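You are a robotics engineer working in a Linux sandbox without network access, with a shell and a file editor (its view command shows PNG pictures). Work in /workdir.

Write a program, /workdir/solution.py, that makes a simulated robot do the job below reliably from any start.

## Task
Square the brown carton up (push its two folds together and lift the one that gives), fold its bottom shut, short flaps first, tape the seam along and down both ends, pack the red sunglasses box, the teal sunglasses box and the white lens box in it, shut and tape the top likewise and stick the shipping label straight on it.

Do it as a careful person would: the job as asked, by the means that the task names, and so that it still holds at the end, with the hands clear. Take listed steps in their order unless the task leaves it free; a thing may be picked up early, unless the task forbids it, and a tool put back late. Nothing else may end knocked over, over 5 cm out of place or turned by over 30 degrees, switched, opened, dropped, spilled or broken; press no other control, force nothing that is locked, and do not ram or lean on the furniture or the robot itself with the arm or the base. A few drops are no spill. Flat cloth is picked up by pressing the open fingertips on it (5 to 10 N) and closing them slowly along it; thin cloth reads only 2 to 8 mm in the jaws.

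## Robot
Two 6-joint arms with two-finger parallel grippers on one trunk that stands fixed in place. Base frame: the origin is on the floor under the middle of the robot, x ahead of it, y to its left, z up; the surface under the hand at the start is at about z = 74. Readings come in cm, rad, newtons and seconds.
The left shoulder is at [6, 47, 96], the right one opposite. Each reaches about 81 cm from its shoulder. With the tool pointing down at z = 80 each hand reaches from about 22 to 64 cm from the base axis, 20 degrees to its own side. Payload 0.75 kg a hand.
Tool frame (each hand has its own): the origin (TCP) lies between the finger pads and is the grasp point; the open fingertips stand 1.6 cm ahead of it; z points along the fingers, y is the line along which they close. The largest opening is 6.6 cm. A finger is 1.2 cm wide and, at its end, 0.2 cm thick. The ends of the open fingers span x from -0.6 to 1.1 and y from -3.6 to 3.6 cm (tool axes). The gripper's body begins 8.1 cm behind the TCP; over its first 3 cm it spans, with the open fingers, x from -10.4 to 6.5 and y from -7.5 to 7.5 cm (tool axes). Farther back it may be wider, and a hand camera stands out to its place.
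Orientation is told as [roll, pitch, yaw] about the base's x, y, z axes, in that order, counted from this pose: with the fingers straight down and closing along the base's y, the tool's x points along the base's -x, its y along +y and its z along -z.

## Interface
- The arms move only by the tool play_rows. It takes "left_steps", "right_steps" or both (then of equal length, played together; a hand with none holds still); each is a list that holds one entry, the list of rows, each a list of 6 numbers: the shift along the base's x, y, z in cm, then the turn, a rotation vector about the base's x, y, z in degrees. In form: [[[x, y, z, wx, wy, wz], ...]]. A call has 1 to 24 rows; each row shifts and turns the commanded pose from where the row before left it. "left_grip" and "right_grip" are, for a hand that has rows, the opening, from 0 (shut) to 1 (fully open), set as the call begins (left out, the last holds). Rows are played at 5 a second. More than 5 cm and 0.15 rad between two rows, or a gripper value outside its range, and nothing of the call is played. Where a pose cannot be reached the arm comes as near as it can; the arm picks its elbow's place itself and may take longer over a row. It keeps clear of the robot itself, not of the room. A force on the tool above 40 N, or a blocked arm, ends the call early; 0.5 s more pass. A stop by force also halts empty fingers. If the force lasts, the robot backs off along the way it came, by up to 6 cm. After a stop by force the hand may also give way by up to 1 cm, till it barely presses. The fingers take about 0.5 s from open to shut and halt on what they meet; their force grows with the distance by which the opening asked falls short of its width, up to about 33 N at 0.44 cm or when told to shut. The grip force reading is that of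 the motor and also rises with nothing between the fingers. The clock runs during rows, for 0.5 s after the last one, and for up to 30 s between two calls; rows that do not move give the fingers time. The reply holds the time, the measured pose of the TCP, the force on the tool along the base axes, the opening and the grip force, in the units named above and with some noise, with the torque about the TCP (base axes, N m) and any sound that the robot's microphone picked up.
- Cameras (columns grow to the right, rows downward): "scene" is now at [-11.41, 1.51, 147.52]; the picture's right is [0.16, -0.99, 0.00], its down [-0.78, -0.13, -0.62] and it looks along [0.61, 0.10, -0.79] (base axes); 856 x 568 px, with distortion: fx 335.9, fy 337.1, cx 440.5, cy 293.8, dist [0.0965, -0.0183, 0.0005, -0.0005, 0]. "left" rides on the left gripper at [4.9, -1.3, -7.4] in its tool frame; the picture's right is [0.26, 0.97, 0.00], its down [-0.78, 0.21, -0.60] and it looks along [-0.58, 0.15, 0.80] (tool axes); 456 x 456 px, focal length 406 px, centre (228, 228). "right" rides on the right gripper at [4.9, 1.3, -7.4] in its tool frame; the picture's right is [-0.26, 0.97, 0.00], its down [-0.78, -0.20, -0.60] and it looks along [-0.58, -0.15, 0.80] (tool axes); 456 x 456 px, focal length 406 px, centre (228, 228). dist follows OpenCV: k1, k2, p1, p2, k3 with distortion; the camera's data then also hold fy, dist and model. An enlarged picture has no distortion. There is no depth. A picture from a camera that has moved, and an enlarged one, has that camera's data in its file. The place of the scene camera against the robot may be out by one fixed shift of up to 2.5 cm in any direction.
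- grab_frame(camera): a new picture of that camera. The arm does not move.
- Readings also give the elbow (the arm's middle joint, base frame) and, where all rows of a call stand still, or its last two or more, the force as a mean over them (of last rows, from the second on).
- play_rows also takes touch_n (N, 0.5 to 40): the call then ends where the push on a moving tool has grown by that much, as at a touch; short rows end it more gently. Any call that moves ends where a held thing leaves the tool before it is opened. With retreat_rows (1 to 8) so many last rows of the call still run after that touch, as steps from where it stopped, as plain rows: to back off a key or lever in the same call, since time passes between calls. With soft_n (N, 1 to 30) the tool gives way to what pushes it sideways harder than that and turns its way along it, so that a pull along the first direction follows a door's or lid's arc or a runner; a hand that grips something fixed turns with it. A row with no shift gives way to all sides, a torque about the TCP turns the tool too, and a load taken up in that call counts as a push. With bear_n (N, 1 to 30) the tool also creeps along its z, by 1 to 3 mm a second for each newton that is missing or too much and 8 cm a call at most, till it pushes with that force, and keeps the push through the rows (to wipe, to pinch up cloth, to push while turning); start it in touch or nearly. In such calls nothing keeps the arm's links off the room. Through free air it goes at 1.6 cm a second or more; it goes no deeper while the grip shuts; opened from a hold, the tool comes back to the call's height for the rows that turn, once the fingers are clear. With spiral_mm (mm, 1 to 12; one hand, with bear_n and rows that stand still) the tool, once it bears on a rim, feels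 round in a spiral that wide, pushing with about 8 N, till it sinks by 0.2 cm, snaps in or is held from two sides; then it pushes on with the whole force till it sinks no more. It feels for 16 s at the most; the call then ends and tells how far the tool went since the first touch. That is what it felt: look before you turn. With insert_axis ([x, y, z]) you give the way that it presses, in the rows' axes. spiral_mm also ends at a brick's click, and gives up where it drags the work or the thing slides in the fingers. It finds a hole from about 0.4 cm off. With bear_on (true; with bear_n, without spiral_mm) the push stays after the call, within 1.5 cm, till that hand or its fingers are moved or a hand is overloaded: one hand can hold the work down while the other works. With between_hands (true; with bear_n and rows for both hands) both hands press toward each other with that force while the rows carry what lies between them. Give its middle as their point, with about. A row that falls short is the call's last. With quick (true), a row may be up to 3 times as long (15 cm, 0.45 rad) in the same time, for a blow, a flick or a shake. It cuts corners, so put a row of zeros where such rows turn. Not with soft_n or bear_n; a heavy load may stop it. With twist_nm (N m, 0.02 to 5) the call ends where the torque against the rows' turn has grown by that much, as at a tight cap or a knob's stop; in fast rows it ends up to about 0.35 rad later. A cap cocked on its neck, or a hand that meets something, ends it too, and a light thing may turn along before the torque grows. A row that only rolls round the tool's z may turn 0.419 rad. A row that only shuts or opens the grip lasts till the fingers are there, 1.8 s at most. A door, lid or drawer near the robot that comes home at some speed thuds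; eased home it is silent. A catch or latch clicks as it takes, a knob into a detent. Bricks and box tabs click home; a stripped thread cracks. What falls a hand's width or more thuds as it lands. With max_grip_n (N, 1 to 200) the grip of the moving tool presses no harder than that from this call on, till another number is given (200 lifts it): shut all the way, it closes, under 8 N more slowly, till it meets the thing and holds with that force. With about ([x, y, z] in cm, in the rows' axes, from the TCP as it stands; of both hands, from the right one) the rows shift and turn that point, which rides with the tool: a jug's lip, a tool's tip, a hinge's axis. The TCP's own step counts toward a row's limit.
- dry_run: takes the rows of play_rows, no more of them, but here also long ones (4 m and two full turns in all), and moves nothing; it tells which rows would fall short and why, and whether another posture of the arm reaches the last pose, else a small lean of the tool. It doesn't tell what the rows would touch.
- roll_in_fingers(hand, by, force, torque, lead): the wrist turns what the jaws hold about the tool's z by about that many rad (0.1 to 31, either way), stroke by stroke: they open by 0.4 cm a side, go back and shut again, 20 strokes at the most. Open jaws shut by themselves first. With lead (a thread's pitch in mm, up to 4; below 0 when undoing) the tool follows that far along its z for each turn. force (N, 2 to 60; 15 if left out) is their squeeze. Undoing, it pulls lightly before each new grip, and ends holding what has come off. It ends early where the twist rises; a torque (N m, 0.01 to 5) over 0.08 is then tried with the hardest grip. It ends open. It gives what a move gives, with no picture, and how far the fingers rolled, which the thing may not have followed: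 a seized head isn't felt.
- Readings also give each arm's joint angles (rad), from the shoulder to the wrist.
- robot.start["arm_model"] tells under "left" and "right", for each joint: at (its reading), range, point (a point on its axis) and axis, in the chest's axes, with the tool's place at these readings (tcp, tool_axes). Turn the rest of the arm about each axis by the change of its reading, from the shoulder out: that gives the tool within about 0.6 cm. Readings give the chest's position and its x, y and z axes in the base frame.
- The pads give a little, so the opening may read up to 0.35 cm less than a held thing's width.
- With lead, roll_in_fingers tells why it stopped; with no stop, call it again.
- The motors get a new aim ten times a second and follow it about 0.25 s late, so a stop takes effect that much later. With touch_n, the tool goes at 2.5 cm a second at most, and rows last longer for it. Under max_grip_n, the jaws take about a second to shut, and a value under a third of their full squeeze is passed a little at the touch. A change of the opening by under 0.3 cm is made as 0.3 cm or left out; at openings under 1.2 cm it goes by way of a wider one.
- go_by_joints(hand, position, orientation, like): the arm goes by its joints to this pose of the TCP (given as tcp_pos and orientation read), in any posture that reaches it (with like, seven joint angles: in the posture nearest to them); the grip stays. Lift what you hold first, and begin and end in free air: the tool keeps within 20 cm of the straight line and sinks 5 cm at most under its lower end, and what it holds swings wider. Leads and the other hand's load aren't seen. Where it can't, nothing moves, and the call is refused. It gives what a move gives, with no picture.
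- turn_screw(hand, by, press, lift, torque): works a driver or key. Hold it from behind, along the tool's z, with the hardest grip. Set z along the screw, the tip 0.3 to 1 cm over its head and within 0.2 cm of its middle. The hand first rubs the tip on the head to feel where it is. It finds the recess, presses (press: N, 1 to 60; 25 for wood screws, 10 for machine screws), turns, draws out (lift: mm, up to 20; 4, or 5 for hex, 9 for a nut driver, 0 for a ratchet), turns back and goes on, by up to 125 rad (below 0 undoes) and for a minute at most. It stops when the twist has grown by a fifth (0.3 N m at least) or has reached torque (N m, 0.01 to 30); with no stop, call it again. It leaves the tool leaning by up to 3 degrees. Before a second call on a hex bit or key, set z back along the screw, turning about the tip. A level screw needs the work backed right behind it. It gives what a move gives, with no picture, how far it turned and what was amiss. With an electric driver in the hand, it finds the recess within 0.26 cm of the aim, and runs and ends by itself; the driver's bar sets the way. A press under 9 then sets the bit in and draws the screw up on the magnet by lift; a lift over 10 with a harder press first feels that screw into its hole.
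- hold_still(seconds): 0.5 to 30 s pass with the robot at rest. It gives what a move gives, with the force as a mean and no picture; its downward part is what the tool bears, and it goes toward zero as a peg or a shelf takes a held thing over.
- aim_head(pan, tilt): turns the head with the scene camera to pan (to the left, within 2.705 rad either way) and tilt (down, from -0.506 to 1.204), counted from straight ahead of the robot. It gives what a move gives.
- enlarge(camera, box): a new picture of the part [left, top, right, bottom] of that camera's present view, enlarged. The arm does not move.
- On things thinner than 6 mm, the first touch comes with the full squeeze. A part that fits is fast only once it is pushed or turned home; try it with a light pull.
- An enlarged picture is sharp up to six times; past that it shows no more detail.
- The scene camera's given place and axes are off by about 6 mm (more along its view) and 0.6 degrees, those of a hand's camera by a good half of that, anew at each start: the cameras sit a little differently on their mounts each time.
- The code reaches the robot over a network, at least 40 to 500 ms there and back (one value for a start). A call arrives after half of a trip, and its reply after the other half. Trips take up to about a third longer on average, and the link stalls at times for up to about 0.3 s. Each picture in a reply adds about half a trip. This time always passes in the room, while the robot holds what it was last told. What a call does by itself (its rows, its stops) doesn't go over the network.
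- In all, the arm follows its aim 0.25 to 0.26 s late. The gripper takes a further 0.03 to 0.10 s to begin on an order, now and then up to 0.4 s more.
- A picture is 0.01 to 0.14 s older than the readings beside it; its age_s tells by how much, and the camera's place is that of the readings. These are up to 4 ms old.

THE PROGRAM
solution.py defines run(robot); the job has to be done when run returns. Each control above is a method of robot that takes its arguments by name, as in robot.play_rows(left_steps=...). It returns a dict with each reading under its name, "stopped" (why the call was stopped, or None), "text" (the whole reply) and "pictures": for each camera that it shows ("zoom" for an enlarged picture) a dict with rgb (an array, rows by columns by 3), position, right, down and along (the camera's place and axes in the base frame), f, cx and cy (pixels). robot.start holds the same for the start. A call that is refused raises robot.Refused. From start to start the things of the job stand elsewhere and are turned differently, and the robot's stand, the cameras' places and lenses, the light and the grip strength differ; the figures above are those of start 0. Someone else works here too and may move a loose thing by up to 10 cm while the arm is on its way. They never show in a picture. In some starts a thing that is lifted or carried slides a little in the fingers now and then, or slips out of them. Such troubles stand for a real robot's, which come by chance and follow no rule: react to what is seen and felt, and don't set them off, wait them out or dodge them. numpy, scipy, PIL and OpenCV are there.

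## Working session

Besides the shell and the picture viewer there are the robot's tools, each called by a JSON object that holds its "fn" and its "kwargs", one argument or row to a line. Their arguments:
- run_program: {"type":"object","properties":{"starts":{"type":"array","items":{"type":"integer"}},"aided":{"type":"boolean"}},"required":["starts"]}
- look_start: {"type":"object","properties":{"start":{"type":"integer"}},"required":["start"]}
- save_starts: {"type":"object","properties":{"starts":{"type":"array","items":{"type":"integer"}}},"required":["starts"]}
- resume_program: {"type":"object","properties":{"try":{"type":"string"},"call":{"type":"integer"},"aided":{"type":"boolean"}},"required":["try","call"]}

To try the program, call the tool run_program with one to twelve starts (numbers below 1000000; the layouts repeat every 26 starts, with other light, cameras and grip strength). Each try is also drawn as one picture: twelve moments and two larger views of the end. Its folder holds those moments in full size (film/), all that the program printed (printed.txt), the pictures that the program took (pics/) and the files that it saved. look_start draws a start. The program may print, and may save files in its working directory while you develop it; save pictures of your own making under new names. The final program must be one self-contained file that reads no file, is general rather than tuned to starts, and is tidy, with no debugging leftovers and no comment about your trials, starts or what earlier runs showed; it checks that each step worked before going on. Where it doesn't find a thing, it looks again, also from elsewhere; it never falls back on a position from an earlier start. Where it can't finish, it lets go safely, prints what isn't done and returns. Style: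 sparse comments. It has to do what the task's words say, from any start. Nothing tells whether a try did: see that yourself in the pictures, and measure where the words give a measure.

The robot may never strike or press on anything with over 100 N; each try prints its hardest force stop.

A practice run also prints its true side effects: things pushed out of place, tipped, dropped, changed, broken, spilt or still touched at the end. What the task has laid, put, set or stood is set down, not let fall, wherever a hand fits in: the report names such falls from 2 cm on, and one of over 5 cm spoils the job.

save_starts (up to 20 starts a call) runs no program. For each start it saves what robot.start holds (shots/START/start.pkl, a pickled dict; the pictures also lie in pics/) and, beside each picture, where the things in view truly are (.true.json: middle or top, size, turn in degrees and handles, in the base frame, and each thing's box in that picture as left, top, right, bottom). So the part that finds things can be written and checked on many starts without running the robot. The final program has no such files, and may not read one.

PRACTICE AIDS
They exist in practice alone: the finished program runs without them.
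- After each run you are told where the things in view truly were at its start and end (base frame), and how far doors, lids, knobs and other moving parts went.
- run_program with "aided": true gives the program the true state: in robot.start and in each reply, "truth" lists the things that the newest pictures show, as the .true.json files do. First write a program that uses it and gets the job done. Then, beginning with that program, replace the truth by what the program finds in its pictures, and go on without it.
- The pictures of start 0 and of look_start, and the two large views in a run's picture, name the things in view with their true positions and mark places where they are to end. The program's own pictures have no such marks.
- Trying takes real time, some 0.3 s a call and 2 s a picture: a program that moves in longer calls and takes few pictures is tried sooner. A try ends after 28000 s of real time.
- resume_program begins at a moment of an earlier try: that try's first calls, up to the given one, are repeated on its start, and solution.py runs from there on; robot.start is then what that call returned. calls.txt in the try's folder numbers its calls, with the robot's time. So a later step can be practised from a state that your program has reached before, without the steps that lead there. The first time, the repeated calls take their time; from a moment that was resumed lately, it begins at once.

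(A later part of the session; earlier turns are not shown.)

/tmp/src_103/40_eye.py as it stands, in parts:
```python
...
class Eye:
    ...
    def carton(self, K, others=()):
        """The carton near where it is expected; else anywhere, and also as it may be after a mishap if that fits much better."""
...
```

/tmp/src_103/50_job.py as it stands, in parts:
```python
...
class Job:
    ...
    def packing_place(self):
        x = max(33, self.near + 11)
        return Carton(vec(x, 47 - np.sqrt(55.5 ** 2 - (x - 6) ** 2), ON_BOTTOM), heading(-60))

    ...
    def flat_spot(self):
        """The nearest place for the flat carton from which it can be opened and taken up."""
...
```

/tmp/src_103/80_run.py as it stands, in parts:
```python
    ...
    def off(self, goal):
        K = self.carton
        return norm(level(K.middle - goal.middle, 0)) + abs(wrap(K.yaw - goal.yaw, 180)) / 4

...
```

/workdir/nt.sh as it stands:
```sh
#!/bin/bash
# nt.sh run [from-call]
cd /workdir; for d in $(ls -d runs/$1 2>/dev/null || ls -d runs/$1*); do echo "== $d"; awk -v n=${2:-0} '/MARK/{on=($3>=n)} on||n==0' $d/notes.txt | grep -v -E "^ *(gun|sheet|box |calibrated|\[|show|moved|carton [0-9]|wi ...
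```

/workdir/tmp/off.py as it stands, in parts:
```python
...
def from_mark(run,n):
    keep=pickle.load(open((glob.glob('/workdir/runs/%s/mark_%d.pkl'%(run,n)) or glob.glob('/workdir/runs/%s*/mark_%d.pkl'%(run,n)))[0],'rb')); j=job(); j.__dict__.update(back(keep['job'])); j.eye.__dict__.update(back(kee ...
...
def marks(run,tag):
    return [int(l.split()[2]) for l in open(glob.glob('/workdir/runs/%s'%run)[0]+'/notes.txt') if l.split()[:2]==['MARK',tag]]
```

```bash
cd /workdir && cat src/50_job.py
```

```text
# ---------------------------------------------------------------- the job

REST = {"left": (vec(27, 52, 108), DOWN), "right": (vec(27, -52, 108), DOWN)}


def slope(R, way):
    """How far the shut fingers' face toward way overhangs (above 0) or slopes back, for each cm of height."""
    edges = np.array([(x, y, -1) for x in (0.16, -0.4) for y in (-0.45, 0.45)]) @ R.T
    return (edges @ way / np.maximum(edges[:, 2], 0.05)).max()


def leading(R, way):
    """The height of the shut fingertips' foremost corner over their lowest."""
    corners = np.array(list(product((-0.55, 0.55), (-0.125, 0.125), [0]))) @ R.T
    return corners[np.argmax(corners @ way), 2] - corners[:, 2].min()


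def arc(pose_at, start, end, step=12.0):
    return [pose_at(t) for t in np.linspace(start, end, int(abs(end - start) / step) + 2)[1:]]


class Job:
    def __init__(self, robot):
        self.rig = Rig(robot)
        self.eye = Eye(self.rig)
        self.near, self.edge = 17.0, 40.0
        self.carton, self.label, self.gun_place, self.taped = None, None, None, 0
        self.items, self.parked, self.lowered, self.packed, self.source = {}, set(), set(), set(), {}
        self.done, self.undone, self.cramped, self.seen, self.bare = [], [], False, [], np.zeros(2)

    # ------------------------------------------------------------ moving about

    def around(self, *without):
        """All that the arms have to keep clear of: the stand, the leaflet, the wall with its shelf, and the things."""
        found = [*STAND, block((self.near + 58.5, self.edge - 60, TABLE + 8), turn(EY, 20), (21, 66, 34))]
        found += [block((self.near + x + 20, 0, z), np.eye(3), (40, 300, h)) for x, z, h in ((62, 100, 120), (39, 150, 34))]
        for name, item in self.items.items():
            if name not in without:
                found += item.blocks()
        return found + ([] if "carton" in without or self.carton is None else self.carton.blocks())

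    def plan(self, side, options, blocks, gap=0.0, others=None):
        best = choose(side, options, blocks, gap, others)
        if best is None or best[0] < 0:
            raise NoPlan("the %s arm finds no way to work there" % side)
        note("plan", side, round(best[0], 2), best[-1] if isinstance(best[-1], tuple) else "")
        return best[1] if len(best) == 2 else best[1:]

    def station(self, height):
        """Where the carton stands to be shut and taped."""
        return Carton(vec(max(PLACE[0], self.near + 11), PLACE[1], height), heading(SEAM))

    @property
    def packing_place(self):
        x = max(33, self.near + 11)
        return Carton(vec(x, 47 - np.sqrt(55.5 ** 2 - (x - 6) ** 2), ON_BOTTOM), heading(-60))

    def enter(self, side, path, gap=None):
        self.rig.travel(side, path, self.around(), gap)

    def approach(self, paths, gap):
        """Brings the hands to the start of their paths, and makes sure that the carton is still where it was."""
        for side, path in paths.items():
            self.enter(side, path, gap)
        if self.eye.carton_moved(self.carton):
            raise Trouble("the carton has been moved")

    def expect(self, kind, angle):
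        self.carton.flaps.update({flap: max(t, angle) for flap, t in self.carton.flaps.items() if flap[0] == kind})

    def pinch(self, poses):
        """Shuts the fingers on flaps while the hands go to these poses."""
        rig = self.rig
        rig.move(poses, speed=4, gaps=dict.fromkeys(poses, 0), max_grip_n=200)
        rig.move(poses)
        note("pinch", [rig.gap(side) for side in poses])
        self.eye.show("pinched")
        if min(rig.gap(side) for side in poses) < 0.1:
            raise Trouble("the fingers have missed a flap")

    def rest(self, *sides):
        for side in sides or SIDES:
            self.enter(side, [REST[side]])

    def peek(self, side, target, toward=EZ, far=32):
        """The view of a hand's camera onto a point, from about this direction."""
        k = 1 if side == "left" else -1
        lens, sight = vec(4.9, -1.3 * k, -7.4), tool(vec(-0.58, 0.15 * k, 0.8), EY)
        options = []
        for (yaw, tilt), roll in product([(0, 0), *product(range(0, 360, 60), (0.2, 0.5))], range(0, 360, 45)):
            R = tool(-toward - tilt * heading(yaw), heading(roll))
            options.append((3 * tilt, [(target - far * R[:, 2] - R @ sight.T @ lens, R @ sight.T)]))
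        self.enter(side, self.plan(side, options, self.around(), OPEN), OPEN)
        return self.eye.hand(side)

    def views(self, side, last):
        """The scene camera's view, and then others from a hand: where things were last seen, and over its half of the table."""
        yield self.eye.scene()
        for p in [*last] + [vec(self.near + x, self.edge - y, TABLE) for x, y in product((14, 34), (14, 36) if side == "left" else (92, 70))]:
            with suppress(NoWay):
                yield self.peek(side, p, far=40)

    def find(self, side, what, finder, last=()):
        for view in self.views(side, last):
            found = finder(view)
            if found:
                return found
        raise Trouble("%s isn't to be seen" % what)

    def find_gun(self):
        self.items["gun"] = self.find("right", "the tape gun", lambda view: self.eye.gun(view, self.carton))

    def find_label(self):
        self.label = self.find("left", "the label", self.eye.label_on_feeder)
        self.items["feeder"] = Item(self.label.at(1.4, 0, 0), self.label.yaw, FEEDER)

    def find_boxes(self, names=tuple(BOXES)):
        K, missing = self.carton, set(names)
        avoid = [self.items[name].block(1.5) for name in ("gun", "feeder")] + [block(K.middle, K.axes, (24, 17, 11))] * (not K.lies)

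        def finder(view):
            found = self.eye.boxes(view, sorted(missing), avoid, K)
            self.items.update(found)
            missing.difference_update(found)
            return not missing

        self.find("left", "a box", finder, (self.items[name].centre for name in BOXES if name in missing and name in self.items))

    # ------------------------------------------------------------ the boxes

    def reach_down(self, side, pose, height):
        """Lowers the open hand onto a thing; if it meets something on the way it goes back up."""
        rig = self.rig
        rig.move({side: shifted(pose, height * EZ)}, speed=6)
        rig.settle(side, pose[0] + height * EZ)
        rig.touch(side, (pose[0][2] + 0.5 - rig.pose(side)[0][2]) * EZ, 9)
        note("reach", rig.pose(side)[0] - pose[0])
        return rig.pose(side)[0][2] < pose[0][2] + 1.1

    def take(self, name, side, grasp):
        """Takes a box and lifts it. If a finger lands on its top, the hand tries a little to either side."""
        rig, item = self.rig, self.items[name]
        self.enter(side, [item.held(grasp, lift) for lift in (7, 0)], OPEN)
        for dodge in (0, 0.6, -0.6, 1.2, -1.2):
            pose = shifted(item.held(grasp), dodge * level(item.held(grasp)[1][:, 1], 0))
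            down = self.reach_down(side, pose, 4.5 if dodge else 5.5)
            if dodge == 0 and self.eye.box_moved(name, item):
                break
            if down:
                rig.grip(side, 0, max_grip_n=10)
                rig.grip(side, 0)
                note("gap", name, rig.gap(side))
                if 3.3 < rig.gap(side) < item.size[1] + 1.4:
                    rig.load[side], self.source[side] = self.items.pop(name).balls(grasp), pose
                    rig.nudge(side, 8 * EZ, speed=10)
                    return
                rig.grip(side, OPEN)
                break
            rig.nudge(side, 3 * EZ, speed=6)
        rig.nudge(side, 8 * EZ, speed=6)
        raise Trouble("the %s box isn't where it was" % name)

    def set_down(self, side, pose):
        """Lowers what the hand holds until it is borne, and lets go."""
        rig = self.rig
        rig.move({side: shifted(pose, 1.8 * EZ)}, speed=5)
        rig.touch(side, (pose[0][2] - 1.5 - rig.pose(side)[0][2]) * EZ)
        note("set down", rig.pose(side)[0] - pose[0])
        rig.grip(side, OPEN)
        rig.load[side] = NO_LOAD

    def handy(self, name, item, room=1.2):
        """Whether the left hand could take a box from there with the carton standing ready for it."""
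        blocks = self.around(name, "carton") + self.packing_place.blocks()
        return any(merit("left", [item.held(grasp, 7), item.held(grasp)], blocks, OPEN, floor=room) > room
                   for grasp in (tip(-0.2 * EZ, leaning(flip, lean)) for flip in (0, 180) for lean in ((40, 30) if name == "white" else (0,))))

    def spare_places(self, name, zones, reach):
        """Free places on the table for a box, the best first."""
        item, found = self.items[name], []
        others = [b for n, i in self.items.items() if n != name for b in i.blocks()] + self.carton.blocks()
        for x, y, yaw in product(np.arange(self.near + 2, 60, 1.5), np.arange(self.edge - 2.5, -6, -1.5), range(0, 180, 15)):
            spot = Item((x, y), yaw, item.size)
            rim, far = spot.outline(), norm(spot.centre[:2] - SHOULDER["left"][:2])
            if far < reach and rim[:, 0].min() > max(self.near, 22) and rim[:, 1].max() < self.edge and all(distance(rim, b).min() > 0 for b in zones):
                room = min(distance(rim, b).min() for b in others)
                found += [(max(0, far - 50) / 6 - min(room, 3.5) - rim[:, 1].min() / 8 + rim[:, 0].max() / 30, spot)] * int(room > 1.6)
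        return sorted(found, key=lambda s: s[0])

    def park(self, name, zones):
        """Moves a box out of the zones, to where the left hand can take it from above; failing that, nearer to that hand."""
        item, blocks, rig = self.items[name], self.around(name), self.rig
        holds = []
        for side, (cost, grasp) in product(SIDES, item.grasps(skew=True)):
            m = merit(side, [item.held(grasp, 7), item.held(grasp)], blocks, OPEN, floor=0)
            holds += [(cost - min(m, 1.2) + 0.5 * (side == "right"), side, grasp)] * int(m > 0)
        holds.sort(key=lambda h: h[0])
        best, far = None, norm(item.centre[:2] - SHOULDER["left"][:2])
        for final in (True, False) if holds else ():
            for cost, spot in self.spare_places(name, zones * final, 57 if final else min(66, far - 5))[::3]:
                if best is not None and cost + holds[0][0] > best[0] or final and not self.handy(name, spot):
                    continue
                for (more, side, grasp), half in product(holds[:10] + holds[10::6], (0, 180)):
                    goal = Item(spot.centre, spot.yaw + half, item.size)
                    total = cost + more + abs(wrap(goal.yaw - item.yaw)) / 300
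                    if (best is None or total < best[0]) and merit(side, [goal.held(grasp, 7), goal.held(grasp)], blocks, OPEN, floor=0.5) > 0.5:
                        best = total, side, grasp, goal
            if best:
                break
        else:
            raise NoPlan("no room for the %s box" % name)
        _, side, grasp, goal = best
        note("park", name, side, grasp[1][:, 2] @ item.axes.T @ item.axes, goal.centre, goal.yaw)
        self.take(name, side, grasp)
        self.enter(side, [goal.held(grasp, 7), goal.held(grasp)])
        self.set_down(side, goal.held(grasp))
        rig.nudge(side, 8 * EZ)
        self.items[name] = goal
        self.parked |= {name} if final else set()
        self.rest(side)

    def pack(self, name, lane):
        """Lays a long box beside a long wall (lane 1 or -1) at the left end, or the short one (lane 0) at the right end.

        The hand only fits the middle of the carton, so the long boxes go in tilted."""
        K, rig, item = self.carton, self.rig, self.items[name]
        a = K.a * (1 if K.a[1] < 0 else -1)
        way, side = (-a, lane * np.cross(EZ, a)) if lane else (a, np.cross(EZ, a))
        tilt, half = 21 * abs(lane), item.size / 2
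        floor = level(K.middle, TABLE + 2 * K.BOARD + half[2] * cos(tilt) + half[1] * sin(tilt)) + 10.9 * sin(tilt) * side
        far, low = K.LONG - half[0], 1.5 if lane else 5.5
        stations = [(2 if lane else 0, 20.5), (far - 2, low), (far + 0.5, low), (far + 0.5, 0)]
        inner = K.blocks() + [block(level(K.middle - 4 * a, TABLE), K.axes, (16, 17, 10))] * (lane == 0)
        options = []
        for (cost, grasp), flip in product(item.grasps(), (0, 180)):
            A = turn(np.cross(side, EZ), tilt) @ turn(EZ, azimuth(a) + flip)
            inside = [(floor + d * way + z * EZ + A @ grasp[0], A @ grasp[1]) for d, z in stations]
            room = min(clearance(arm_balls("left", *pose, OPEN), inner) for pose in between([shifted(pose, -0.5 * way) for pose in inside]))
            if room > -0.8 and merit("left", [item.held(grasp, 7), item.held(grasp)], self.around(name), OPEN, floor=0.3) > 0.3:
                options.append((cost / 2 - 3 * min(room, 0.8), inside, grasp, (round(room, 1), grasp[1][:, 2].round(2), flip)))
        path, grasp, _ = self.plan("left", options, self.around(name, "carton"), OPEN)
        self.take(name, "left", grasp)
        self.enter("left", path)
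        self.lowered.add(name)
        rig.move({"left": path[1]}, speed=6)
        rig.settle("left", path[1][0])
        rig.nudge("left", 2.5 * way, speed=3)
        self.eye.show("inside")
        for dodge in (0, 1.2, -2.4):
            if dodge:
                rig.nudge("left", 2 * EZ + dodge * side)
            down = path[3][0][2] - 1.5 - rig.pose("left")[0][2]
            rig.touch("left", down * EZ + 0.8 * way)
            note("set down", (rig.pose("left")[0] - path[3][0]) @ np.c_[way, side, EZ])
            if rig.pose("left")[0][2] < path[3][0][2] + 1.3:
                break
        rig.grip("left", OPEN)
        rig.load["left"] = NO_LOAD
        rig.move({"left": [shifted(rig.aim["left"], 6 * EZ), shifted(path[0], 1 * EZ)]}, speed=8)

    # ------------------------------------------------------------ the flat carton

    def flat_spot(self):
        """The nearest place for the flat carton from which it can be opened and taken up."""
        K, fixed, spots = self.carton, self.around("carton", *BOXES), []
        hands = np.array([(x, y, 1) for x in (-31, -27, -23, 23, 26, 28) for y in (-5.5, -2.5, 0.5)])
        for dx, dy, twist in product(range(-8, 17, 2), range(-4, 17, 2), range(-10, 36, 5)):
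            way = [Item(K.middle + t * vec(dx, dy, 0), K.yaw + t * twist, FLAT) for t in (0.5, 1)]
            goal, moved = way[1], np.hypot(dx, dy) + abs(twist) / 4
            room, elbowroom = (min(distance(points, b).min() for b in fixed) for points in (np.vstack([w.outline() for w in way]), goal.centre + hands @ goal.axes.T))
            lacks = vec(np.interp(goal.yaw, [-105, -65], [49.5, 40]) - goal.centre[0], norm(level(goal.at(-20.5, -2.5, 0) - SHOULDER["left"], 0)) - 69,
                        1 - elbowroom, (abs(goal.yaw + 82) - 25) / 4)
            cost = np.maximum(lacks, 0).sum() * 3
            if moved:
                cost += 1.5 + moved / 8 + np.clip(lacks + 2, 0, 2).sum() / 2 + 3 * max(0, 2 - room) + 6 * (room < 0.5)
< truncated lines 278-395 >
...14), 6 * a + 10 * EZ)]}, speed=8)
        self.carton = Carton.lying(K.foot, K.yaw, 24)
        self.done.append("open")

    def stand_up(self, goals):
        """Takes the lying carton by its upper flap and stands it on end at one of the goals. A thin tube is first raised against the left fingers."""
        K, rig = self.carton, self.rig
        a, n, out, thin = K.a, K.up, 5.8, K.corner < 65
        foot = K.foot + thin * min(0.0, (rig.tip("left") - K.foot) @ a + 12.5) * a
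        high = TABLE + (30.5 if thin else 26.5)
        crowded = [2 * any(distance(item.outline(), b).min() < 1 for item in self.items.values() for b in goal.blocks()) for goal in goals]
        options = []
        for goal, dip, aside, k, along in product(goals, range(12, 70, 8), range(-15, 61, 15), (1, -1), (-5,) if thin else (0, 4, 8)):
            flat = tool(turn(EZ, aside) @ -n, k * EZ)

            def held(t, dip, rise=0.0):
                crease = Carton.lying(foot, K.yaw, t).on_flap("long", 1, 0, 0, along) + (rise - 0.2) * EZ
                return crease + out * (cos(dip) * n + sin(dip) * EZ), turn(a, -dip) @ flat

            grip, R = K.on_flap("long", 1, 0, out, along) - 0.2 * EZ, turn(a, -dip) @ flat
            grip[2] = max(grip[2], TABLE + 1.2 - 1.6 * R[2, 2] + 3.6 * abs(R[2, 1]) + 0.55 * abs(R[2, 0]))
            stood = goal.on_flap("long", 1, 0, out, along), goal.axes @ K.axes.T @ flat
            raising = [held(36, (dip + 16) / 2), held(50, 16), held(65, 12, 0.5), held(84, 12, 1)] if thin else [held(K.corner, dip)]
            lifted = shifted(raising[-1], 5 * EZ + 8 * thin * a)
            drift = 0.3 * (stood[0] - lifted[0])
            swung = level(lifted[0] + drift - thin * (drift @ a) * a, high), turn(a, -50) @ flat
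            path = [(grip + 4.6 * n + 7 * EZ, R), (grip + 4.6 * n, R), (grip, R), held(K.corner, dip), *raising,
                    lifted, swung, (level(stood[0], high), stood[1]), shifted(stood, 2.5 * EZ), stood]
            body = clearance(arm_balls("right", *path[1], OPEN)[6:], K.blocks())
            cost = dip / 16 + abs(aside) / 120 + along / 15 + goals.index(goal) / 4 + 2 * max(0, 0.6 - body) + crowded[goals.index(goal)]
            options.append((cost, path, goal, (dip, aside, k, along, round(body, 1), goal.middle, goal.yaw)))
        path, goal, _ = self.plan("right", options, self.around("carton"), OPEN)
        self.approach({"right": path}, OPEN)
        rig.move({"right": path[1]}, speed=7)
        rig.settle("right", path[1][0])
        lag = rig.aim["right"][0] - path[1][0]
        rig.move({"right": shifted(path[2], lag)}, speed=5)
        self.eye.show("before pinch")
        self.pinch({"right": shifted(path[3], lag)})
        if thin:
            rig.move({"right": path[4:-5]}, speed=6)
            rig.wait(3)
            self.eye.show("raised")
            rig.move({"left": [shifted(rig.aim["left"], 1.5 * EZ - a), shifted(rig.aim["left"], 10 * EZ - 8 * a)], "right": path[-5]})
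            self.rest("left")
        rig.move({"right": path[-5:-2]}, speed=10, turning=25)
        self.eye.show("hanging")
        rig.move({"right": path[-2]}, speed=6)
        rig.touch("right", -4.5 * EZ)
        self.eye.show("standing")
        rig.grip("right", 3.0)
        rig.move({"right": backed(rig.aim["right"], 7)})
        self.carton = goal

    # ------------------------------------------------------------ the flaps

    def ends(self, kind, K=None):
        """Which of two opposite flaps falls to which hand."""
        K = K or self.carton
        k = max((-1, 1), key=lambda k: K.hinge(kind, k)[0][1] - 0.3 * K.hinge(kind, k)[0][0])
        return {"left": (kind, k), "right": (kind, -k)}

    def pair(self, options, blocks, gap):
        """Paths for both hands that keep clear of each other; options gives those of one hand."""
        plans = []
        for first, second in (SIDES, SIDES[::-1]):
            one = choose(first, options(first), blocks, gap)
            two = choose(second, options(second), blocks, gap, [arm_balls(first, *pose, gap) for pose in one[1]])
            plans.append((min(one[0], two[0]), {first: one[1:], second: two[1:]}))
            if plans[-1][0] > 0.8:
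                break
        room, plan = max(plans, key=lambda p: p[0])
        note("pair", round(room, 2), [plan[s][-1] for s in SIDES])
        if room < -0.3:
            raise NoPlan("the arms find no way to work together there")
        return plan

    def square(self, goal):
        """Takes the open tube by its short flaps, bends its corners past square if it is still thin, and sets it down square."""
        K, rig, flaps = self.carton, self.rig, self.ends("short")
        yaw, over, error = K.yaw + wrap(goal.yaw - K.yaw, 180), K.corner < 72, np.clip(K.corner - 90, -12, 12)
        error *= not over and abs(error) > 4

        def stage(t, corner, lift):
            middle = level(K.middle + t * (goal.middle - K.middle), K.middle[2] + lift)
            return Carton(middle, heading(K.yaw + t * (yaw - K.yaw)), EZ, corner)

        high = 5 if norm(level(goal.middle - K.middle, 0)) + abs(yaw - K.yaw) / 5 > 3 or over else 1.5
        stages = [stage(0, K.corner, 0), stage(0, K.corner, high)]
        if over:
            stages += [stage(0, c, high) for c in np.linspace(K.corner, 134, 6)[1:]] + [stage(0.2, 110, high)]
        stages += [stage(t, 90 - error, high) for t in (0.5, 1)] + [stage(1, 90 - error, 0)]

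        def options(side):
            for lean, aside, q in product((0, 8, 16), range(-40, 41, 10), (1, -1)):
                path = []
                for C in stages:
                    _, u, half = C.hinge(*flaps[side])
                    R = tool(sin(lean) * u - cos(lean) * EZ + np.tan(np.radians(aside)) * unit(half), q * (cos(lean) * u + sin(lean) * EZ))
                    path.append((C.on_flap(*flaps[side], -lean, 6.9) + 0.18 * u, R))
                astride = tip(K.on_flap(*flaps[side], K.flaps[flaps[side]], 5.3) + 0.4 * K.hinge(*flaps[side])[1], path[0][1])
                yield lean / 16 + abs(aside) / 60, [shifted(astride, 6 * EZ), astride] + path + [backed(path[-1], 5.5)], (lean, aside, q)

        plan = self.pair(options, self.around("carton"), 4.0)
        paths = {s: plan[s][0] for s in SIDES}
        self.approach(paths, 5.0)
        rig.move({s: paths[s][1] for s in SIDES}, speed=5)
        for s in SIDES:
            rig.settle(s, paths[s][1][0])
        self.pinch({s: shifted(paths[s][2], rig.aim[s][0] - paths[s][1][0]) for s in SIDES})
        if over:
            rig.move({s: paths[s][3:9] for s in SIDES}, speed=8, turning=25)
            rig.wait(10)
            self.eye.show("over")
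        rig.move({s: paths[s][9 if over else 3:-2] for s in SIDES}, speed=8, turning=25)
        self.eye.show("carried")
        rig.move({s: paths[s][-2] for s in SIDES}, speed=4)
        self.eye.show("down")
        rig.move({s: rig.aim[s] for s in SIDES}, gaps=dict.fromkeys(SIDES, 4.5))
        rig.move({s: paths[s][-1] for s in SIDES})
        self.carton = stage(1, 90, 0)

    def fold(self):
        """Folds the short flaps against each other with the outer fingers' pads, so that the carton stays put."""
        K, rig, flaps, end, gap = self.carton, self.rig, self.ends("short"), 80, 5.0
        blocks = self.around("carton") + [K.flap(*f, t) for f, t in K.flaps.items() if f[0] == "long"]

        def options(side):
            flap = flaps[side]
            _, u, half = K.hinge(*flap)
            for lean, aside, q in product((10, 20, 30), range(-50, 51, 10), (1, -1)):
                R = tool(-EZ + np.tan(np.radians(lean)) * u + np.tan(np.radians(aside)) * unit(half), q * u)

                def pose(t, gap=gap, back=0.0, R=R, q=q):
                    return tip(K.on_flap(*flap, t, 6.3) - back * u + gap / 2 * q * R[:, 1], R)

                ready = pose(K.flaps[flap], OPEN, 2.2)
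                yield abs(aside) / 100 + abs(lean - 20) / 30, [shifted(ready, 5.5 * EZ), ready, pose(45), pose(end)], pose, (lean, aside, q)

        plan = self.pair(options, blocks, gap)
        pose, start = {s: plan[s][1] for s in SIDES}, {s: K.flaps[flaps[s]] for s in SIDES}
        self.approach({s: plan[s][0] for s in SIDES}, OPEN)
        rig.move({s: plan[s][0][1] for s in SIDES}, speed=6)
        rig.move({s: shifted(pose[s](start[s], back=0.3), 0.4 * EZ) for s in SIDES}, speed=3, gaps=dict.fromkeys(SIDES, gap))
        rig.move({s: [pose[s](t) for t in np.linspace(start[s], end, 10)[1:]] for s in SIDES}, speed=3)
        rig.wait(5)
        rig.move({s: [pose[s](60), pose[s](35, back=1), shifted(pose[s](10, back=1), 4 * EZ)] for s in SIDES}, speed=6)
        self.expect("short", 48)

    def tuck(self, end):
        """Bends both short flaps far into the carton, so that they stay nearly shut."""
        K, rig, flaps = self.carton, self.rig, self.ends("short")
        blocks = self.around("carton") + [K.flap(*f, t) for f, t in K.flaps.items() if f[0] == "long"]

        def options(side):
            flap = flaps[side]
            _, u, half = K.hinge(*flap)
            for lean, aside, roll in product((10, 17, 24), range(-20, 21, 10), range(0, 360, 15)):
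                R = tool(-EZ + np.tan(np.radians(lean)) * u + np.tan(np.radians(aside)) * unit(half), half) @ turn(EZ, roll)
                for along in (-2, 0, 2):
                    path = [tip(K.on_flap(*flap, t, 5.6, along), R) for t in (K.flaps[flap], 75, 95, 115, end)]
                    yield abs(aside) / 60 + abs(lean - 17) / 30 + abs(along) / 5, [shifted(path[0], 4 * EZ - u)] + path, (lean, aside, roll, along)

        plan = self.pair(options, blocks, 0.0)
        paths = {s: plan[s][0] for s in SIDES}
        self.approach(paths, 0)
        rig.move({s: paths[s][1:] for s in SIDES}, speed=4)
        self.eye.show("tucked")
        for s in SIDES:
            rig.settle(s, paths[s][-1][0])
        rig.wait(12)
        self.eye.show("held")
        rig.move({s: paths[s][-2::-1] + [backed(paths[s][0], 4)] for s in SIDES}, speed=7)
        self.expect("short", 76)
        self.done.append("tuck")

    def pinches(self, side, m):
        """Ways to pinch a long flap near the end that falls to this hand, and to bend it in and back."""
        K = self.carton
        k, u = self.ends("short")[side][1], K.hinge("long", m)[1]
        blocks = [K.flap("long", -m, K.flaps["long", -m]), block(K.middle, K.axes, (24, 17, 9))]
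        for aside, along, q in product(range(20, 71, 10), (7, 9), (1, -1)):
            path, room = [], 1.5
            for t in np.maximum((0, 14, 28, 40, 56, 72, 56, 40), K.flaps["long", m]):
                normal = cos(t) * u - sin(t) * EZ
                z = -cos(aside) * (sin(t) * u + cos(t) * EZ) - sin(aside) * k * K.a
                path.append((K.on_flap("long", m, t, 6.6, k * (along + sin(aside))) + 0.18 * normal, tool(z, q * normal)))
                room = min(room, clearance(arm_balls(side, *path[-1], 1.0), blocks))
            if room > 0:
                yield abs(aside - 45) / 50 - room, [backed(path[0], 7)] + path + [backed(path[-1], 7)], (aside, along, q, round(room, 1))

    def wedges(self, m):
        """Ways to put the open fingers between the short flaps, clear of the long flap that is to be bent."""
        K = self.carton
        for (lean, across), aside in product(((15, 1.8), (22, 2.5), (30, 3.6)), (-10, 0, 10)):
            R = tool(sin(lean) * m * K.b - cos(lean) * EZ + sin(aside) * K.a, K.a)
            down = tip(K.top + across * m * K.b - 3.3 * EZ, R if R[:, 0] @ K.b * m < 0 else R @ turn(EZ, 180))
            yield abs(aside) / 15 + abs(lean - 24) / 20, [shifted(down, 14 * EZ - 2 * m * K.b), shifted(down, 8 * EZ - 0.3 * m * K.b), down]

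    def bend_long(self, which, wedged):
        """Bends one of the long flaps in. The first would jam on the short flaps if the other hand did not wedge them down."""
        rig, fixed, plans = self.rig, self.around("carton"), []
        for (side, other), m in product((SIDES, SIDES[::-1]), which):
            room, wedge, away = 2.0, None, [arm_balls(other, *REST[other])]
            if wedged:
                room, wedge = choose(other, self.wedges(m), fixed, OPEN)
                away = [np.vstack([arm_balls(other, *pose, OPEN) for pose in wedge])] * 5 + away
            pinch = choose(side, self.pinches(side, m), fixed, 3.0, away)
            if pinch:
                note(side, m, round(room, 2), round(pinch[0], 2), pinch[2])
                plans.append((min(room, pinch[0]) + min(pinch[2][3], 1), side, other, m, wedge, pinch[1]))
        if not plans or max(p[0] for p in plans) < 0:
            raise NoWay("no hand can take a long flap")
        _, side, other, m, wedge, pinch = max(plans, key=lambda p: p[0])
        self.enter(other, wedge or [REST[other]], OPEN)
        self.approach({side: pinch}, 5.0)
        rig.move({side: pinch[1]}, speed=5)
        rig.settle(side, pinch[1][0])
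        self.pinch({side: rig.aim[side]})
        if wedged:
            rig.move({other: wedge[1:]}, speed=5)
            rig.settle(other, wedge[2][0])
        rig.move({side: [shifted(pose, -0.4 * EZ) for pose in pinch[2:5]]}, speed=4, turning=15)
        self.eye.show("started")
        if wedged:
            rig.move({other: wedge[1::-1]}, speed=8)
            self.rest(other)
        rig.move({side: [shifted(pose, -0.4 * EZ) for pose in pinch[5:7]]}, speed=4, turning=15)
        rig.wait(10)
        self.carton.flaps["long", m] = 39.0
        self.expect("short", 85)
        rig.move({side: pinch[7:9]}, speed=5, turning=20)
        rig.grip(side, 2.5)
        rig.move({side: pinch[9]})

    def press_long(self):
        """Presses both long flaps shut for a while, after which one hand can hold them."""
        K, rig, flaps = self.carton, self.rig, self.ends("long")
        near = -np.sign(K.a[0]) * K.a * np.clip(K.hinge(*flaps["left"])[0][0] - 43, 0, 4)

        def options(side):
            flap = flaps[side]
            _, u, half = K.hinge(*flap)
            for lean, aside, roll in product((10, 20, 30, 40), range(-40, 41, 20), range(0, 360, 30)):
                R = tool(-EZ + np.tan(np.radians(lean)) * u + np.tan(np.radians(aside)) * unit(half), half) @ turn(EZ, roll)
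                path = [tip(K.on_flap(*flap, t, 6.2) + near, R) for t in (min(30, K.flaps[flap]), 55, 72, 90)]
                yield abs(aside) / 80 + abs(lean - 30) / 30, [shifted(path[0], 6 * EZ - u)] + path, (lean, aside, roll)

        plan = self.pair(options, self.around("carton"), 0.0)
        paths = {s: plan[s][0] for s in SIDES}
        self.approach(paths, 0)
        rig.move({s: paths[s][1:-1] + [shifted(paths[s][-1], -1.5 * EZ)] for s in SIDES}, speed=4)
        self.eye.show("pressed")
        rig.wait(12)
        rig.move({s: paths[s][-2::-1] for s in SIDES}, speed=7)
        K.flaps.update({flap: 53.0 for flap in flaps.values()})
        self.done.append("press")
```

```bash
cd /workdir && sed -n 276,345p src/50_job.py; for s in 19 21; do W=170 ./nt.sh 103_start$s | grep -v "^ plan" | head -40; done
```

```text
            if moved:
                cost += 1.5 + moved / 8 + np.clip(lacks + 2, 0, 2).sum() / 2 + 3 * max(0, 2 - room) + 6 * (room < 0.5)
            spots.append((cost, moved > 0, goal))
        return min(spots, key=lambda s: s[0])[1:]

    def work_zones(self):
        W, P = self.station(TABLE), self.packing_place
        return [block(W.middle + EY, W.axes, (31, 27, 20)), block(level(P.middle, TABLE), P.axes, (28.5, 21.5, 20))]

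    def make_room(self, goal):
        K = self.carton
        zones = [goal.block(2), block(goal.at(-27, -2.5, 0), goal.axes, (14, 15, 20)), *self.work_zones()]
        if norm(level(goal.centre - K.middle, 0)) > 1:
            zones.append(Item((K.middle + goal.centre) / 2, (K.yaw + goal.yaw) / 2, FLAT).block(2))
        for name in sorted(BOXES, key=lambda n: -self.items[n].centre[1]):
            item = self.items[name]
            hinders = min(distance(item.outline(), b).min() for b in zones) < -0.7
            if hinders or name not in self.parked and not self.handy(name, item, 0.6):
                try:
                    self.park(name, zones)
                    return True
                except NoPlan:
                    if hinders:
                        raise

    def shift_flat(self, goal):
        """Drags the flat carton along the table under the open fingertips of both hands."""
        K, rig = self.carton, self.rig
        flat, Q = Item(K.middle, K.yaw, FLAT), turn(EZ, goal.yaw - K.yaw)

        def options(side):
            for y, yaw, lean, roll in product((0, -8), range(-60, 61, 30), (0, 15, 30, 45), (0, 180)):
                R = leaning(azimuth(K.middle - SHOULDER[side]) + yaw, lean, roll)
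                start, end = (place.at(-16.5 if side == "left" else 10, y, 0.4) for place in (flat, goal))
                yield lean / 50 + abs(yaw) / 300 - y / 16, [tip(start + 7 * EZ, R), tip(start, R), tip(end, Q @ R), tip(end + 7 * EZ, Q @ R)], (y, yaw, lean, roll)

        plan = self.pair(options, self.around("carton"), 6.0)
        paths = {s: plan[s][0] for s in SIDES}
        self.approach(paths, 6.0)
        rig.move({s: shifted(paths[s][1], 1.5 * EZ) for s in SIDES}, speed=8)
        for s in SIDES:
            rig.touch(s, -4 * EZ)
        lag = {s: rig.pose(s)[0] - paths[s][1][0] - 1.4 * EZ for s in SIDES}
        rig.move({s: shifted(paths[s][2], lag[s]) for s in SIDES}, speed=5, turning=12)
        rig.move({s: shifted(rig.aim[s], level(paths[s][2][0] + lag[s] - rig.pose(s)[0], 0)) for s in SIDES}, speed=3)
        rig.move({s: shifted(rig.aim[s], 7 * EZ) for s in SIDES})

    def open_up(self):
        """Pushes the folds together and lifts the right one. The height of that push has to be right within millimetres."""
        K, rig = self.carton, self.rig
        a, foot = K.a, K.foot + 2.5 * K.up
        stop, start, crease = foot - 13.2 * a, foot + 31.4 * a, foot + 12 * a + 0.4 * EZ
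        upright = Carton.lying(K.foot - a, K.yaw, 84).blocks()
        options = []
        for yaw, lean, roll in product(range(-60, 61, 20), (18, 25, 32, 39, 46), range(0, 360, 15)):
            R = leaning(K.yaw + yaw, lean, roll)
            cost = 6 * max(0, abs(slope(R, a) + 0.15) - 0.08) + 8 * max(0, leading(R, a) - 0.22) + abs(yaw) / 200
            for more in (0, 10, 20):
                late = tip(stop, turn(K.up, -more) @ R)
                if cost < 2.5 and clearance(arm_balls("left", *late), upright) > -0.3:
                    options.append((cost + more / 60, [tip(stop + 8 * EZ, R), tip(stop, R), late], (yaw, lean, roll, round(slope(R, a), 2), round(leading(R, a), 2))))
                    break
        left, _ = self.plan("left", options, self.around("carton"))

        def lifting(t):
            R = leaning(K.yaw + 180, np.interp(t, [15, 50, 80], [23, 45, 52]))
            return tip(crease + np.interp(t, [10, 45], [14.3, 15.3]) * (cos(t) * a + sin(t) * EZ), R)

        R = lifting(0)[1]
        self.approach({"right": [tip(start + 9 * EZ, R), tip(start, R), lifting(50), lifting(85)], "left": left}, 0)
== runs/103_start19
@80 LOOK 83 lies [36.5 -14.1 -73.7 2 0 0 0 0] | truth None None {}
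 table left [40.95 19.99 75.2]
 table right [40.85 -51.91 74.1]
@105 LOOK 108 lies [36.3 -13.9 -73.3 2 0 0 0 0] | truth None None {}
 park red left [0 0 -1] [33.5 18 76.1] 15
 gap red 5.38
@133 LOOK 136 lies [36.1 -14.1 -73.2 2 0 0 0 0] | truth None None {}
 pair 2.0 [(0, 0, 30, 0), (0, 0, 0, 0)]
@157 LOOK 162 lies [41.6 -8.9 -75.6 2 0 0 0 0] | truth None None {}
@170 LOOK 173 lies [41.7 -8.9 -75.8 2 0 0 0 0] | truth None None {}
 push -0.01 2.46
 push -0.01 2.43
 push -0.01 2.38
 push 0.26 2.43
 lift 1.09 41.8 -1.33 [1.1 -9.5 1.4]
 pinch [0.72]
@228 LOOK 234 z88 [38.9 -5.5 -63.1 39.7 0.5 3 0.4 -1.9] | truth None None {}
@234 LOOK 237 z88 [38.9 -5.5 -63.1 39.4 -1 4.2 0.4 0.6] | truth None None {}
 pair 1.89 [(16, -10, -1), (0, 0, 1)]
 pinch [0.27, 0.26]
@253 LOOK 257 z88 [37.5 -14.9 -39 92.1 1.9 -2.3 2.8 -1.9] | truth None None {}
 pair 0.67 [(30, 0, 1), (20, 10, -1)]
@267 LOOK 271 z88 [37 -14.5 -39.1 90 53 52.9 2.9 -1.1] | truth None None {}
 pair 1.42 [(24, 0, 135, 0), (24, 0, 315, 0)]
@283 LOOK 287 z88 [36.6 -14.4 -40.5 87.8 76.9 77.6 2.6 -2.2] | truth None None {}
 left -1 -0.25 2.0 (70, 9, 1, 1.0)
 left 1 2.0 1.93 (60, 9, 1, 0.6)
 right -1 -7.46 -1.35 (70, 9, -1, 0.6)
 right 1 -13.04 -4.85 (50, 7, -1, 0.4)
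 pinch [0.26]
@307 LOOK 312 z88 [36.6 -14.2 -37.5 90.4 83.3 87 2.1 40] | truth None None {}
 left -1 2.0 2.0 (70, 9, 1, 0.8)
 right -1 2.0 -1.8 (70, 9, -1, 0.8)
 pinch [0.26]
@329 LOOK 334 z88 [34.3 -13.4 -45.6 89.4 84.9 86.2 45.2 40.3] | truth None None {}
 pair 2.0 [(30, 40, 0), (30, -20, 90)]
@343 LOOK 347 z88 [34.9 -12.6 -46 89.3 86.6 87 50.1 55.7] | truth None None {}
@347 LOOK 350 z88 [34.9 -12.8 -46.8 89.6 85 86.5 55.9 54.4] | truth None None {}
 tape [0 0 0 0 0 0 0 0 0 0 0 0 0 0 0 0]
== runs/103_start21
@75 LOOK 79 lies [49.7 -24.1 -92.7 2 0 0 0 0] | truth None None {}
 table left [38.12 3.15 75.01]
 table right [53.09 -68.63 74.2]
@101 LOOK 104 lies [49.3 -23.1 -91.3 2 0 0 0 0] | truth None None {}
 park teal left [0 0 -1] [39.75 31.25 76.1] 0
 gap teal 5.41
@135 LOOK 138 lies [49.2 -23.1 -91.5 2 0 0 0 0] | truth None None {}
 park white left [0.5 0 -0.87] [54.75 31.25 76] 270
 gap white 5.02
@165 LOOK 168 lies [49.3 -23.2 -91.8 2 0 0 0 0] | truth None None {}
 park red left [0.64 -0.13 -0.75] [39.75 20.75 76.1] 0
 gap red 5.67
@201 LOOK 204 lies [49.3 -23.2 -91.6 2 0 0 0 0] | truth None None {}
 TROUBLE 212 no room for the red box
@216 LOOK 219 lies [49.3 -23.2 -92 2 0 0 0 0] | truth None None {}
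 TROUBLE 227 no room for the red box
@231 LOOK 234 lies [49.3 -23.2 -92 2 0 0 0 0] | truth None None {}
 TROUBLE 242 no room for the red box
@246 LOOK 249 lies [49.3 -23.2 -91.6 2 0 0 0 0] | truth None None {}
 TROUBLE 257 no room for the red box
@261 LOOK 264 lies [49.3 -23.2 -91.9 2 0 0 0 0] | truth None None {}
 TROUBLE 272 no room for the red box
@276 LOOK 279 lies [49.4 -23.2 -91.6 2 0 0 0 0] | truth None None {}
 TROUBLE 287 no room for the red box
@291 LOOK 294 lies [49.3 -23.2 -91.7 2 0 0 0 0] | truth None None {}
 TROUBLE 302 no room for the red box
```

```bash
cd /workdir && cat tmp/off.py; sed -n 1,70p src/20_things.py
```

```text
import sys, glob, pickle, json, time, types
exec("".join(open(f).read() for f in sorted(glob.glob('/workdir/src/[1-8]*.py'))))
np.set_printoptions(suppress=True,precision=1,linewidth=200,legacy="1.25")
sys.path.insert(0,'/workdir/tmp'); from fake import Fake
N=[]
def note(*a): N.append(a)
def mark(*a): pass
class Planned(Exception): pass
Eye.show=lambda *a,**k:None
def job(near=22,edge=40,k=1):
    j=Job(Fake(types.SimpleNamespace(**globals()),k)); j.near,j.edge=near,edge
    def stop(*a,**k): raise Planned()
    j.approach=stop; return j
def room(f,*a):
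    N.clear()
    try: f(*a)
    except Planned: pass
    except NoWay: return N[-1][1] if N and N[-1][0]=='pair' else -9
    return N[-1][1] if N[-1][0]=='pair' else N[-1][2]
def back(o):
    if isinstance(o, tuple) and len(o) == 3 and isinstance(o[0], str) and o[0] == "obj":
        x = object.__new__(globals()[o[1]]); x.__dict__.update(o[2]); return x
    return {k: back(v) for k, v in o.items()} if isinstance(o, dict) else type(o)(map(back, o)) if type(o) in (tuple, list) else o
def from_mark(run,n):
    keep=pickle.load(open((glob.glob('/workdir/runs/%s/mark_%d.pkl'%(run,n)) or glob.glob('/workdir/runs/%s*/mark_%d.pkl'%(run,n)))[0],'rb')); j=job(); j.__dict__.update(back(keep['job'])); j.eye.__dict__.update(back(keep['eye'])); return j
def put(j,side,q):
    f=j.rig.robot; f.put(side,*reached(side,vec(*q)),vec(*q)); j.rig.state=f.st; j.rig.order[side]=j.rig.reading(side)
def shot(run,call,j,scale=0.5):
    import os,re
    d=sorted(glob.glob('/workdir/runs/%s'%run) or glob.glob('/workdir/runs/%s*'%run))[-1]
    z=sorted(glob.glob(d+'/pics/*zoom.png'),key=lambda f:int(os.path.basename(f).split('_')[0]))
    calls=[int(l.split()[0]) for l in open(d+'/log.txt') if re.match(r'\d+ enlar',l)]
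    m=dict(zip(calls[::-1],z[::-1])); f=m[min(c for c in m if c>=call)]
    p=json.load(open(f[:-4]+'.json')); p['rgb']=cv2.imread(f)[:,:,::-1].copy(); return View(p,j.eye.correction,scale)
def draw(view,panels,col=(0,255,0)):
    im=view.rgb.astype(np.uint8).copy()
    for m,u,v in panels: cv2.polylines(im,[view.project(np.array([m+u+v,m+u-v,m-u-v,m-u+v])).round().astype(np.int32)],True,col,1)
    return im
def handshot(run,call,j,hand='left'):
    import os,re
    d=sorted(glob.glob('/workdir/runs/%s'%run) or glob.glob('/workdir/runs/%s*'%run))[-1]
    z=sorted(glob.glob(d+'/pics/*%s.png'%hand),key=lambda f:int(os.path.basename(f).split('_')[0]))
    calls=[int(l.split()[0]) for l in open(d+'/log.txt') if re.match(r"\d+ grab_ \{'camera': '%s"%hand,l)]
    m=dict(zip(calls[::-1],z[::-1])); f=m[min(c for c in m if c>=call)]
    p=json.load(open(f[:-4]+'.json')); p['rgb']=cv2.imread(f)[:,:,::-1].copy(); return p
def marks(run,tag):
    return [int(l.split()[2]) for l in open(glob.glob('/workdir/runs/%s'%run)[0]+'/notes.txt') if l.split()[:2]==['MARK',tag]]


# ---------------------------------------------------------------- the things

BOXES = {"red": (16, 5.4, 4.2), "teal": (16, 5.4, 4.2), "white": (7, 5, 4)}
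LANES = {"red": 1, "teal": -1, "white": 0}
FLAPS = [("short", -1), ("short", 1), ("long", -1), ("long", 1)]
PLACE, SEAM = vec(38.5, -15.8, 0), 142.0
FLAT = (41.4, 27.2, 1.3)
ON_FLAPS, ON_BOTTOM = TABLE + 13.6, TABLE + 5.46


class Item:
    """A thing that lies on the table."""

    def __init__(self, p, yaw, size):
        self.centre, self.yaw, self.size = level(p, TABLE + size[2] / 2), yaw, vec(*size)
        self.axes = turn(EZ, yaw)

    def at(self, *local):
        return self.centre + self.axes @ local

    def block(self, room=0.0):
        return block(self.centre, self.axes, self.size + vec(2 * room, 2 * room, 0))

    def blocks(self):
        return gun_blocks(self.centre, self.axes) if self.size[0] == GUN[0] else [self.block()]

    def grasps(self, skew=False):
        """Ways to take a box by its long sides: (cost, pose in its own axes). Skew ones reach farther, but hold it less exactly."""
        skews = list(product((0, -10, 10, -20, 20), (0, -12, 12))) if skew else [(0, 0)]
        return [(abs(lean) / 50 + abs(aside) / 12 + abs(twist) / 15, tip(-0.2 * EZ, turn(EZ, twist) @ turn(EX, aside) @ leaning(flip, lean)))
                for flip in (0, 180) for lean in range(-50, 51, 10) for aside, twist in skews]

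    def held(self, grasp, lift=0.0):
        return self.at(*grasp[0]) + lift * EZ, self.axes @ grasp[1]

    def balls(self, grasp):
        """The box as balls in the axes of the hand that holds it."""
        along = np.linspace(-1, 1, 5)[:, None] * EX * (self.size[0] / 2 - 2.4)
        return np.c_[(along - grasp[0]) @ grasp[1], np.full(5, 3.0)]

    def outline(self, room=0.0):
        x, y = self.size[:2] / 2 + room
        edge = [(t * x, k * y, 0) for t in np.linspace(-1, 1, 9) for k in (-1, 0, 1)]
        return self.centre + np.array(edge) @ self.axes.T


class Carton:
    """The tube of four walls: a runs along the long ones, b along the short ones and up to the flaps in work.

    It is based when the other end is taped shut."""
    LONG, WIDE, WALL, FLAP, BOARD = 12.0, 8.5, 5.1, 8.5, 0.36

    def __init__(self, middle, a, up=EZ, corner=90.0, flaps=None, based=False):
        self.middle, self.a, self.up, self.corner, self.lies = middle, a, up, corner, up[2] < 0.5
        self.based = based if self.lies else middle[2] == ON_BOTTOM
        self.b, self.yaw = turn(up, corner) @ a, azimuth(a)
        self.flaps = flaps or dict.fromkeys(FLAPS, 0.0)

    @classmethod
    def lying(cls, foot, yaw, corner, based=False):
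        """On a long wall, whose middle is at foot, with open flaps toward the robot."""
        a = heading(yaw)
        return cls(level(foot, TABLE + cls.BOARD) + cls.WIDE * (cos(corner) * a + sin(corner) * EZ), a, heading(yaw - 90), corner, None, based)

    @property
    def foot(self):
        return level(self.middle - self.WIDE * self.b, TABLE)
```

```bash
cd /workdir && W=170 ./nt.sh 103_start19 560 | grep -v "^ plan" | head -30; python3 tmp/pp.py 2 700 103.21:209 103.21:80 103.19:700 103.19:85; python3 - <<'E'
exec(open('/workdir/tmp/off.py').read())
for run,tag,k in (('103_start21','prepare',5),('103_start19','fill',-1)):
    n=marks(run,tag)[k]; j=from_mark(run,n); print(run,n,j.near,j.edge,j.parked,j.packed)
    for name,i in j.items.items(): print(' ',name,i.centre,round(i.yaw),i.size)
    print(j.carton.middle,j.carton.yaw,j.packing_place.middle)
    if k==5:
        e,g=j.flat_spot(); print(e,g.centre,g.yaw)
E
```

```text
== runs/103_start19
@573 LOOK 576 lies [43.1 -12.1 -45.1 90 0 0 0 0] | truth None None {}
 pinch [0.34]
@592 LOOK 597 z79 [37.7 -16.2 -38.1 90 3.5 0.8 2.6 -0.5] | truth None None {}
@597 LOOK 600 z79 [37.8 -16.2 -38.6 90 3.6 0 2.6 -1] | truth None None {}
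 pair 2.0 [(0, -40, 1), (0, 0, 1)]
 pinch [0.24, 0.26]
@614 LOOK 618 z79 [33.7 -0.7 -56.5 90 3.2 0.4 4.5 -2.9] | truth None None {}
 TROUBLE 623 no room for the red box
@627 LOOK 630 z79 [33.6 -0.6 -56.2 90 4.2 -0 5 -1.8] | truth None None {}
 TROUBLE 635 no room for the red box
@639 LOOK 642 z79 [33.5 -0.5 -56.7 90 5 -0.5 5.1 -4] | truth None None {}
 TROUBLE 647 no room for the red box
@651 LOOK 654 z79 [33.5 -0.6 -56.1 90 4.8 -0.6 4.9 -1.6] | truth None None {}
 TROUBLE 659 no room for the red box
@663 LOOK 666 z79 [33.5 -0.4 -56.3 90 5 -1.7 5 -2.9] | truth None None {}
 TROUBLE 671 no room for the red box
@675 LOOK 678 z79 [33.4 -0.5 -56.6 90 5.6 -2.4 4.4 -2.1] | truth None None {}
 TROUBLE 683 no room for the red box
@687 LOOK 690 z79 [33.5 -0.4 -56.3 90 4.8 -1.7 4.6 -1] | truth None None {}
 TROUBLE 695 no room for the red box
103_start21 216 30.25 35.25 {'white', 'teal'} set()
  gun [ 57.5 -59.   76.9] 8 [30.7 12.5  5.8]
  feeder [63.4 13.4 77.8] 3 [14.4 12.   7.6]
  teal [39.8 31.1 76.1] 6 [16.   5.4  4.2]
  white [54.5 31.1 76. ] 94 [7. 5. 4.]
  red [39.3 21.2 76.1] 2 [16.   5.4  4.2]
[ 49.1 -31.7  74.7] -91.5684584534262 [41.2  4.1 79.5]
True [ 49.1 -25.7  74.7] -91.5684584534262
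103_start19 687 24.0 40.0 set() set()
  feeder [50.8 27.4 77.8] 24 [14.4 12.   7.6]
  teal [34.4 30.5 76.1] 33 [16.   5.4  4.2]
  white [54.6  8.3 76. ] -71 [7. 5. 4.]
  red [33.6 18.3 76.1] 17 [16.   5.4  4.2]
  gun [ 52.3 -53.5  76.9] 27 [30.7 12.5  5.8]
[33.4 -0.5 79.5] -56.58755089497882 [35.  -0.3 79.5]
```

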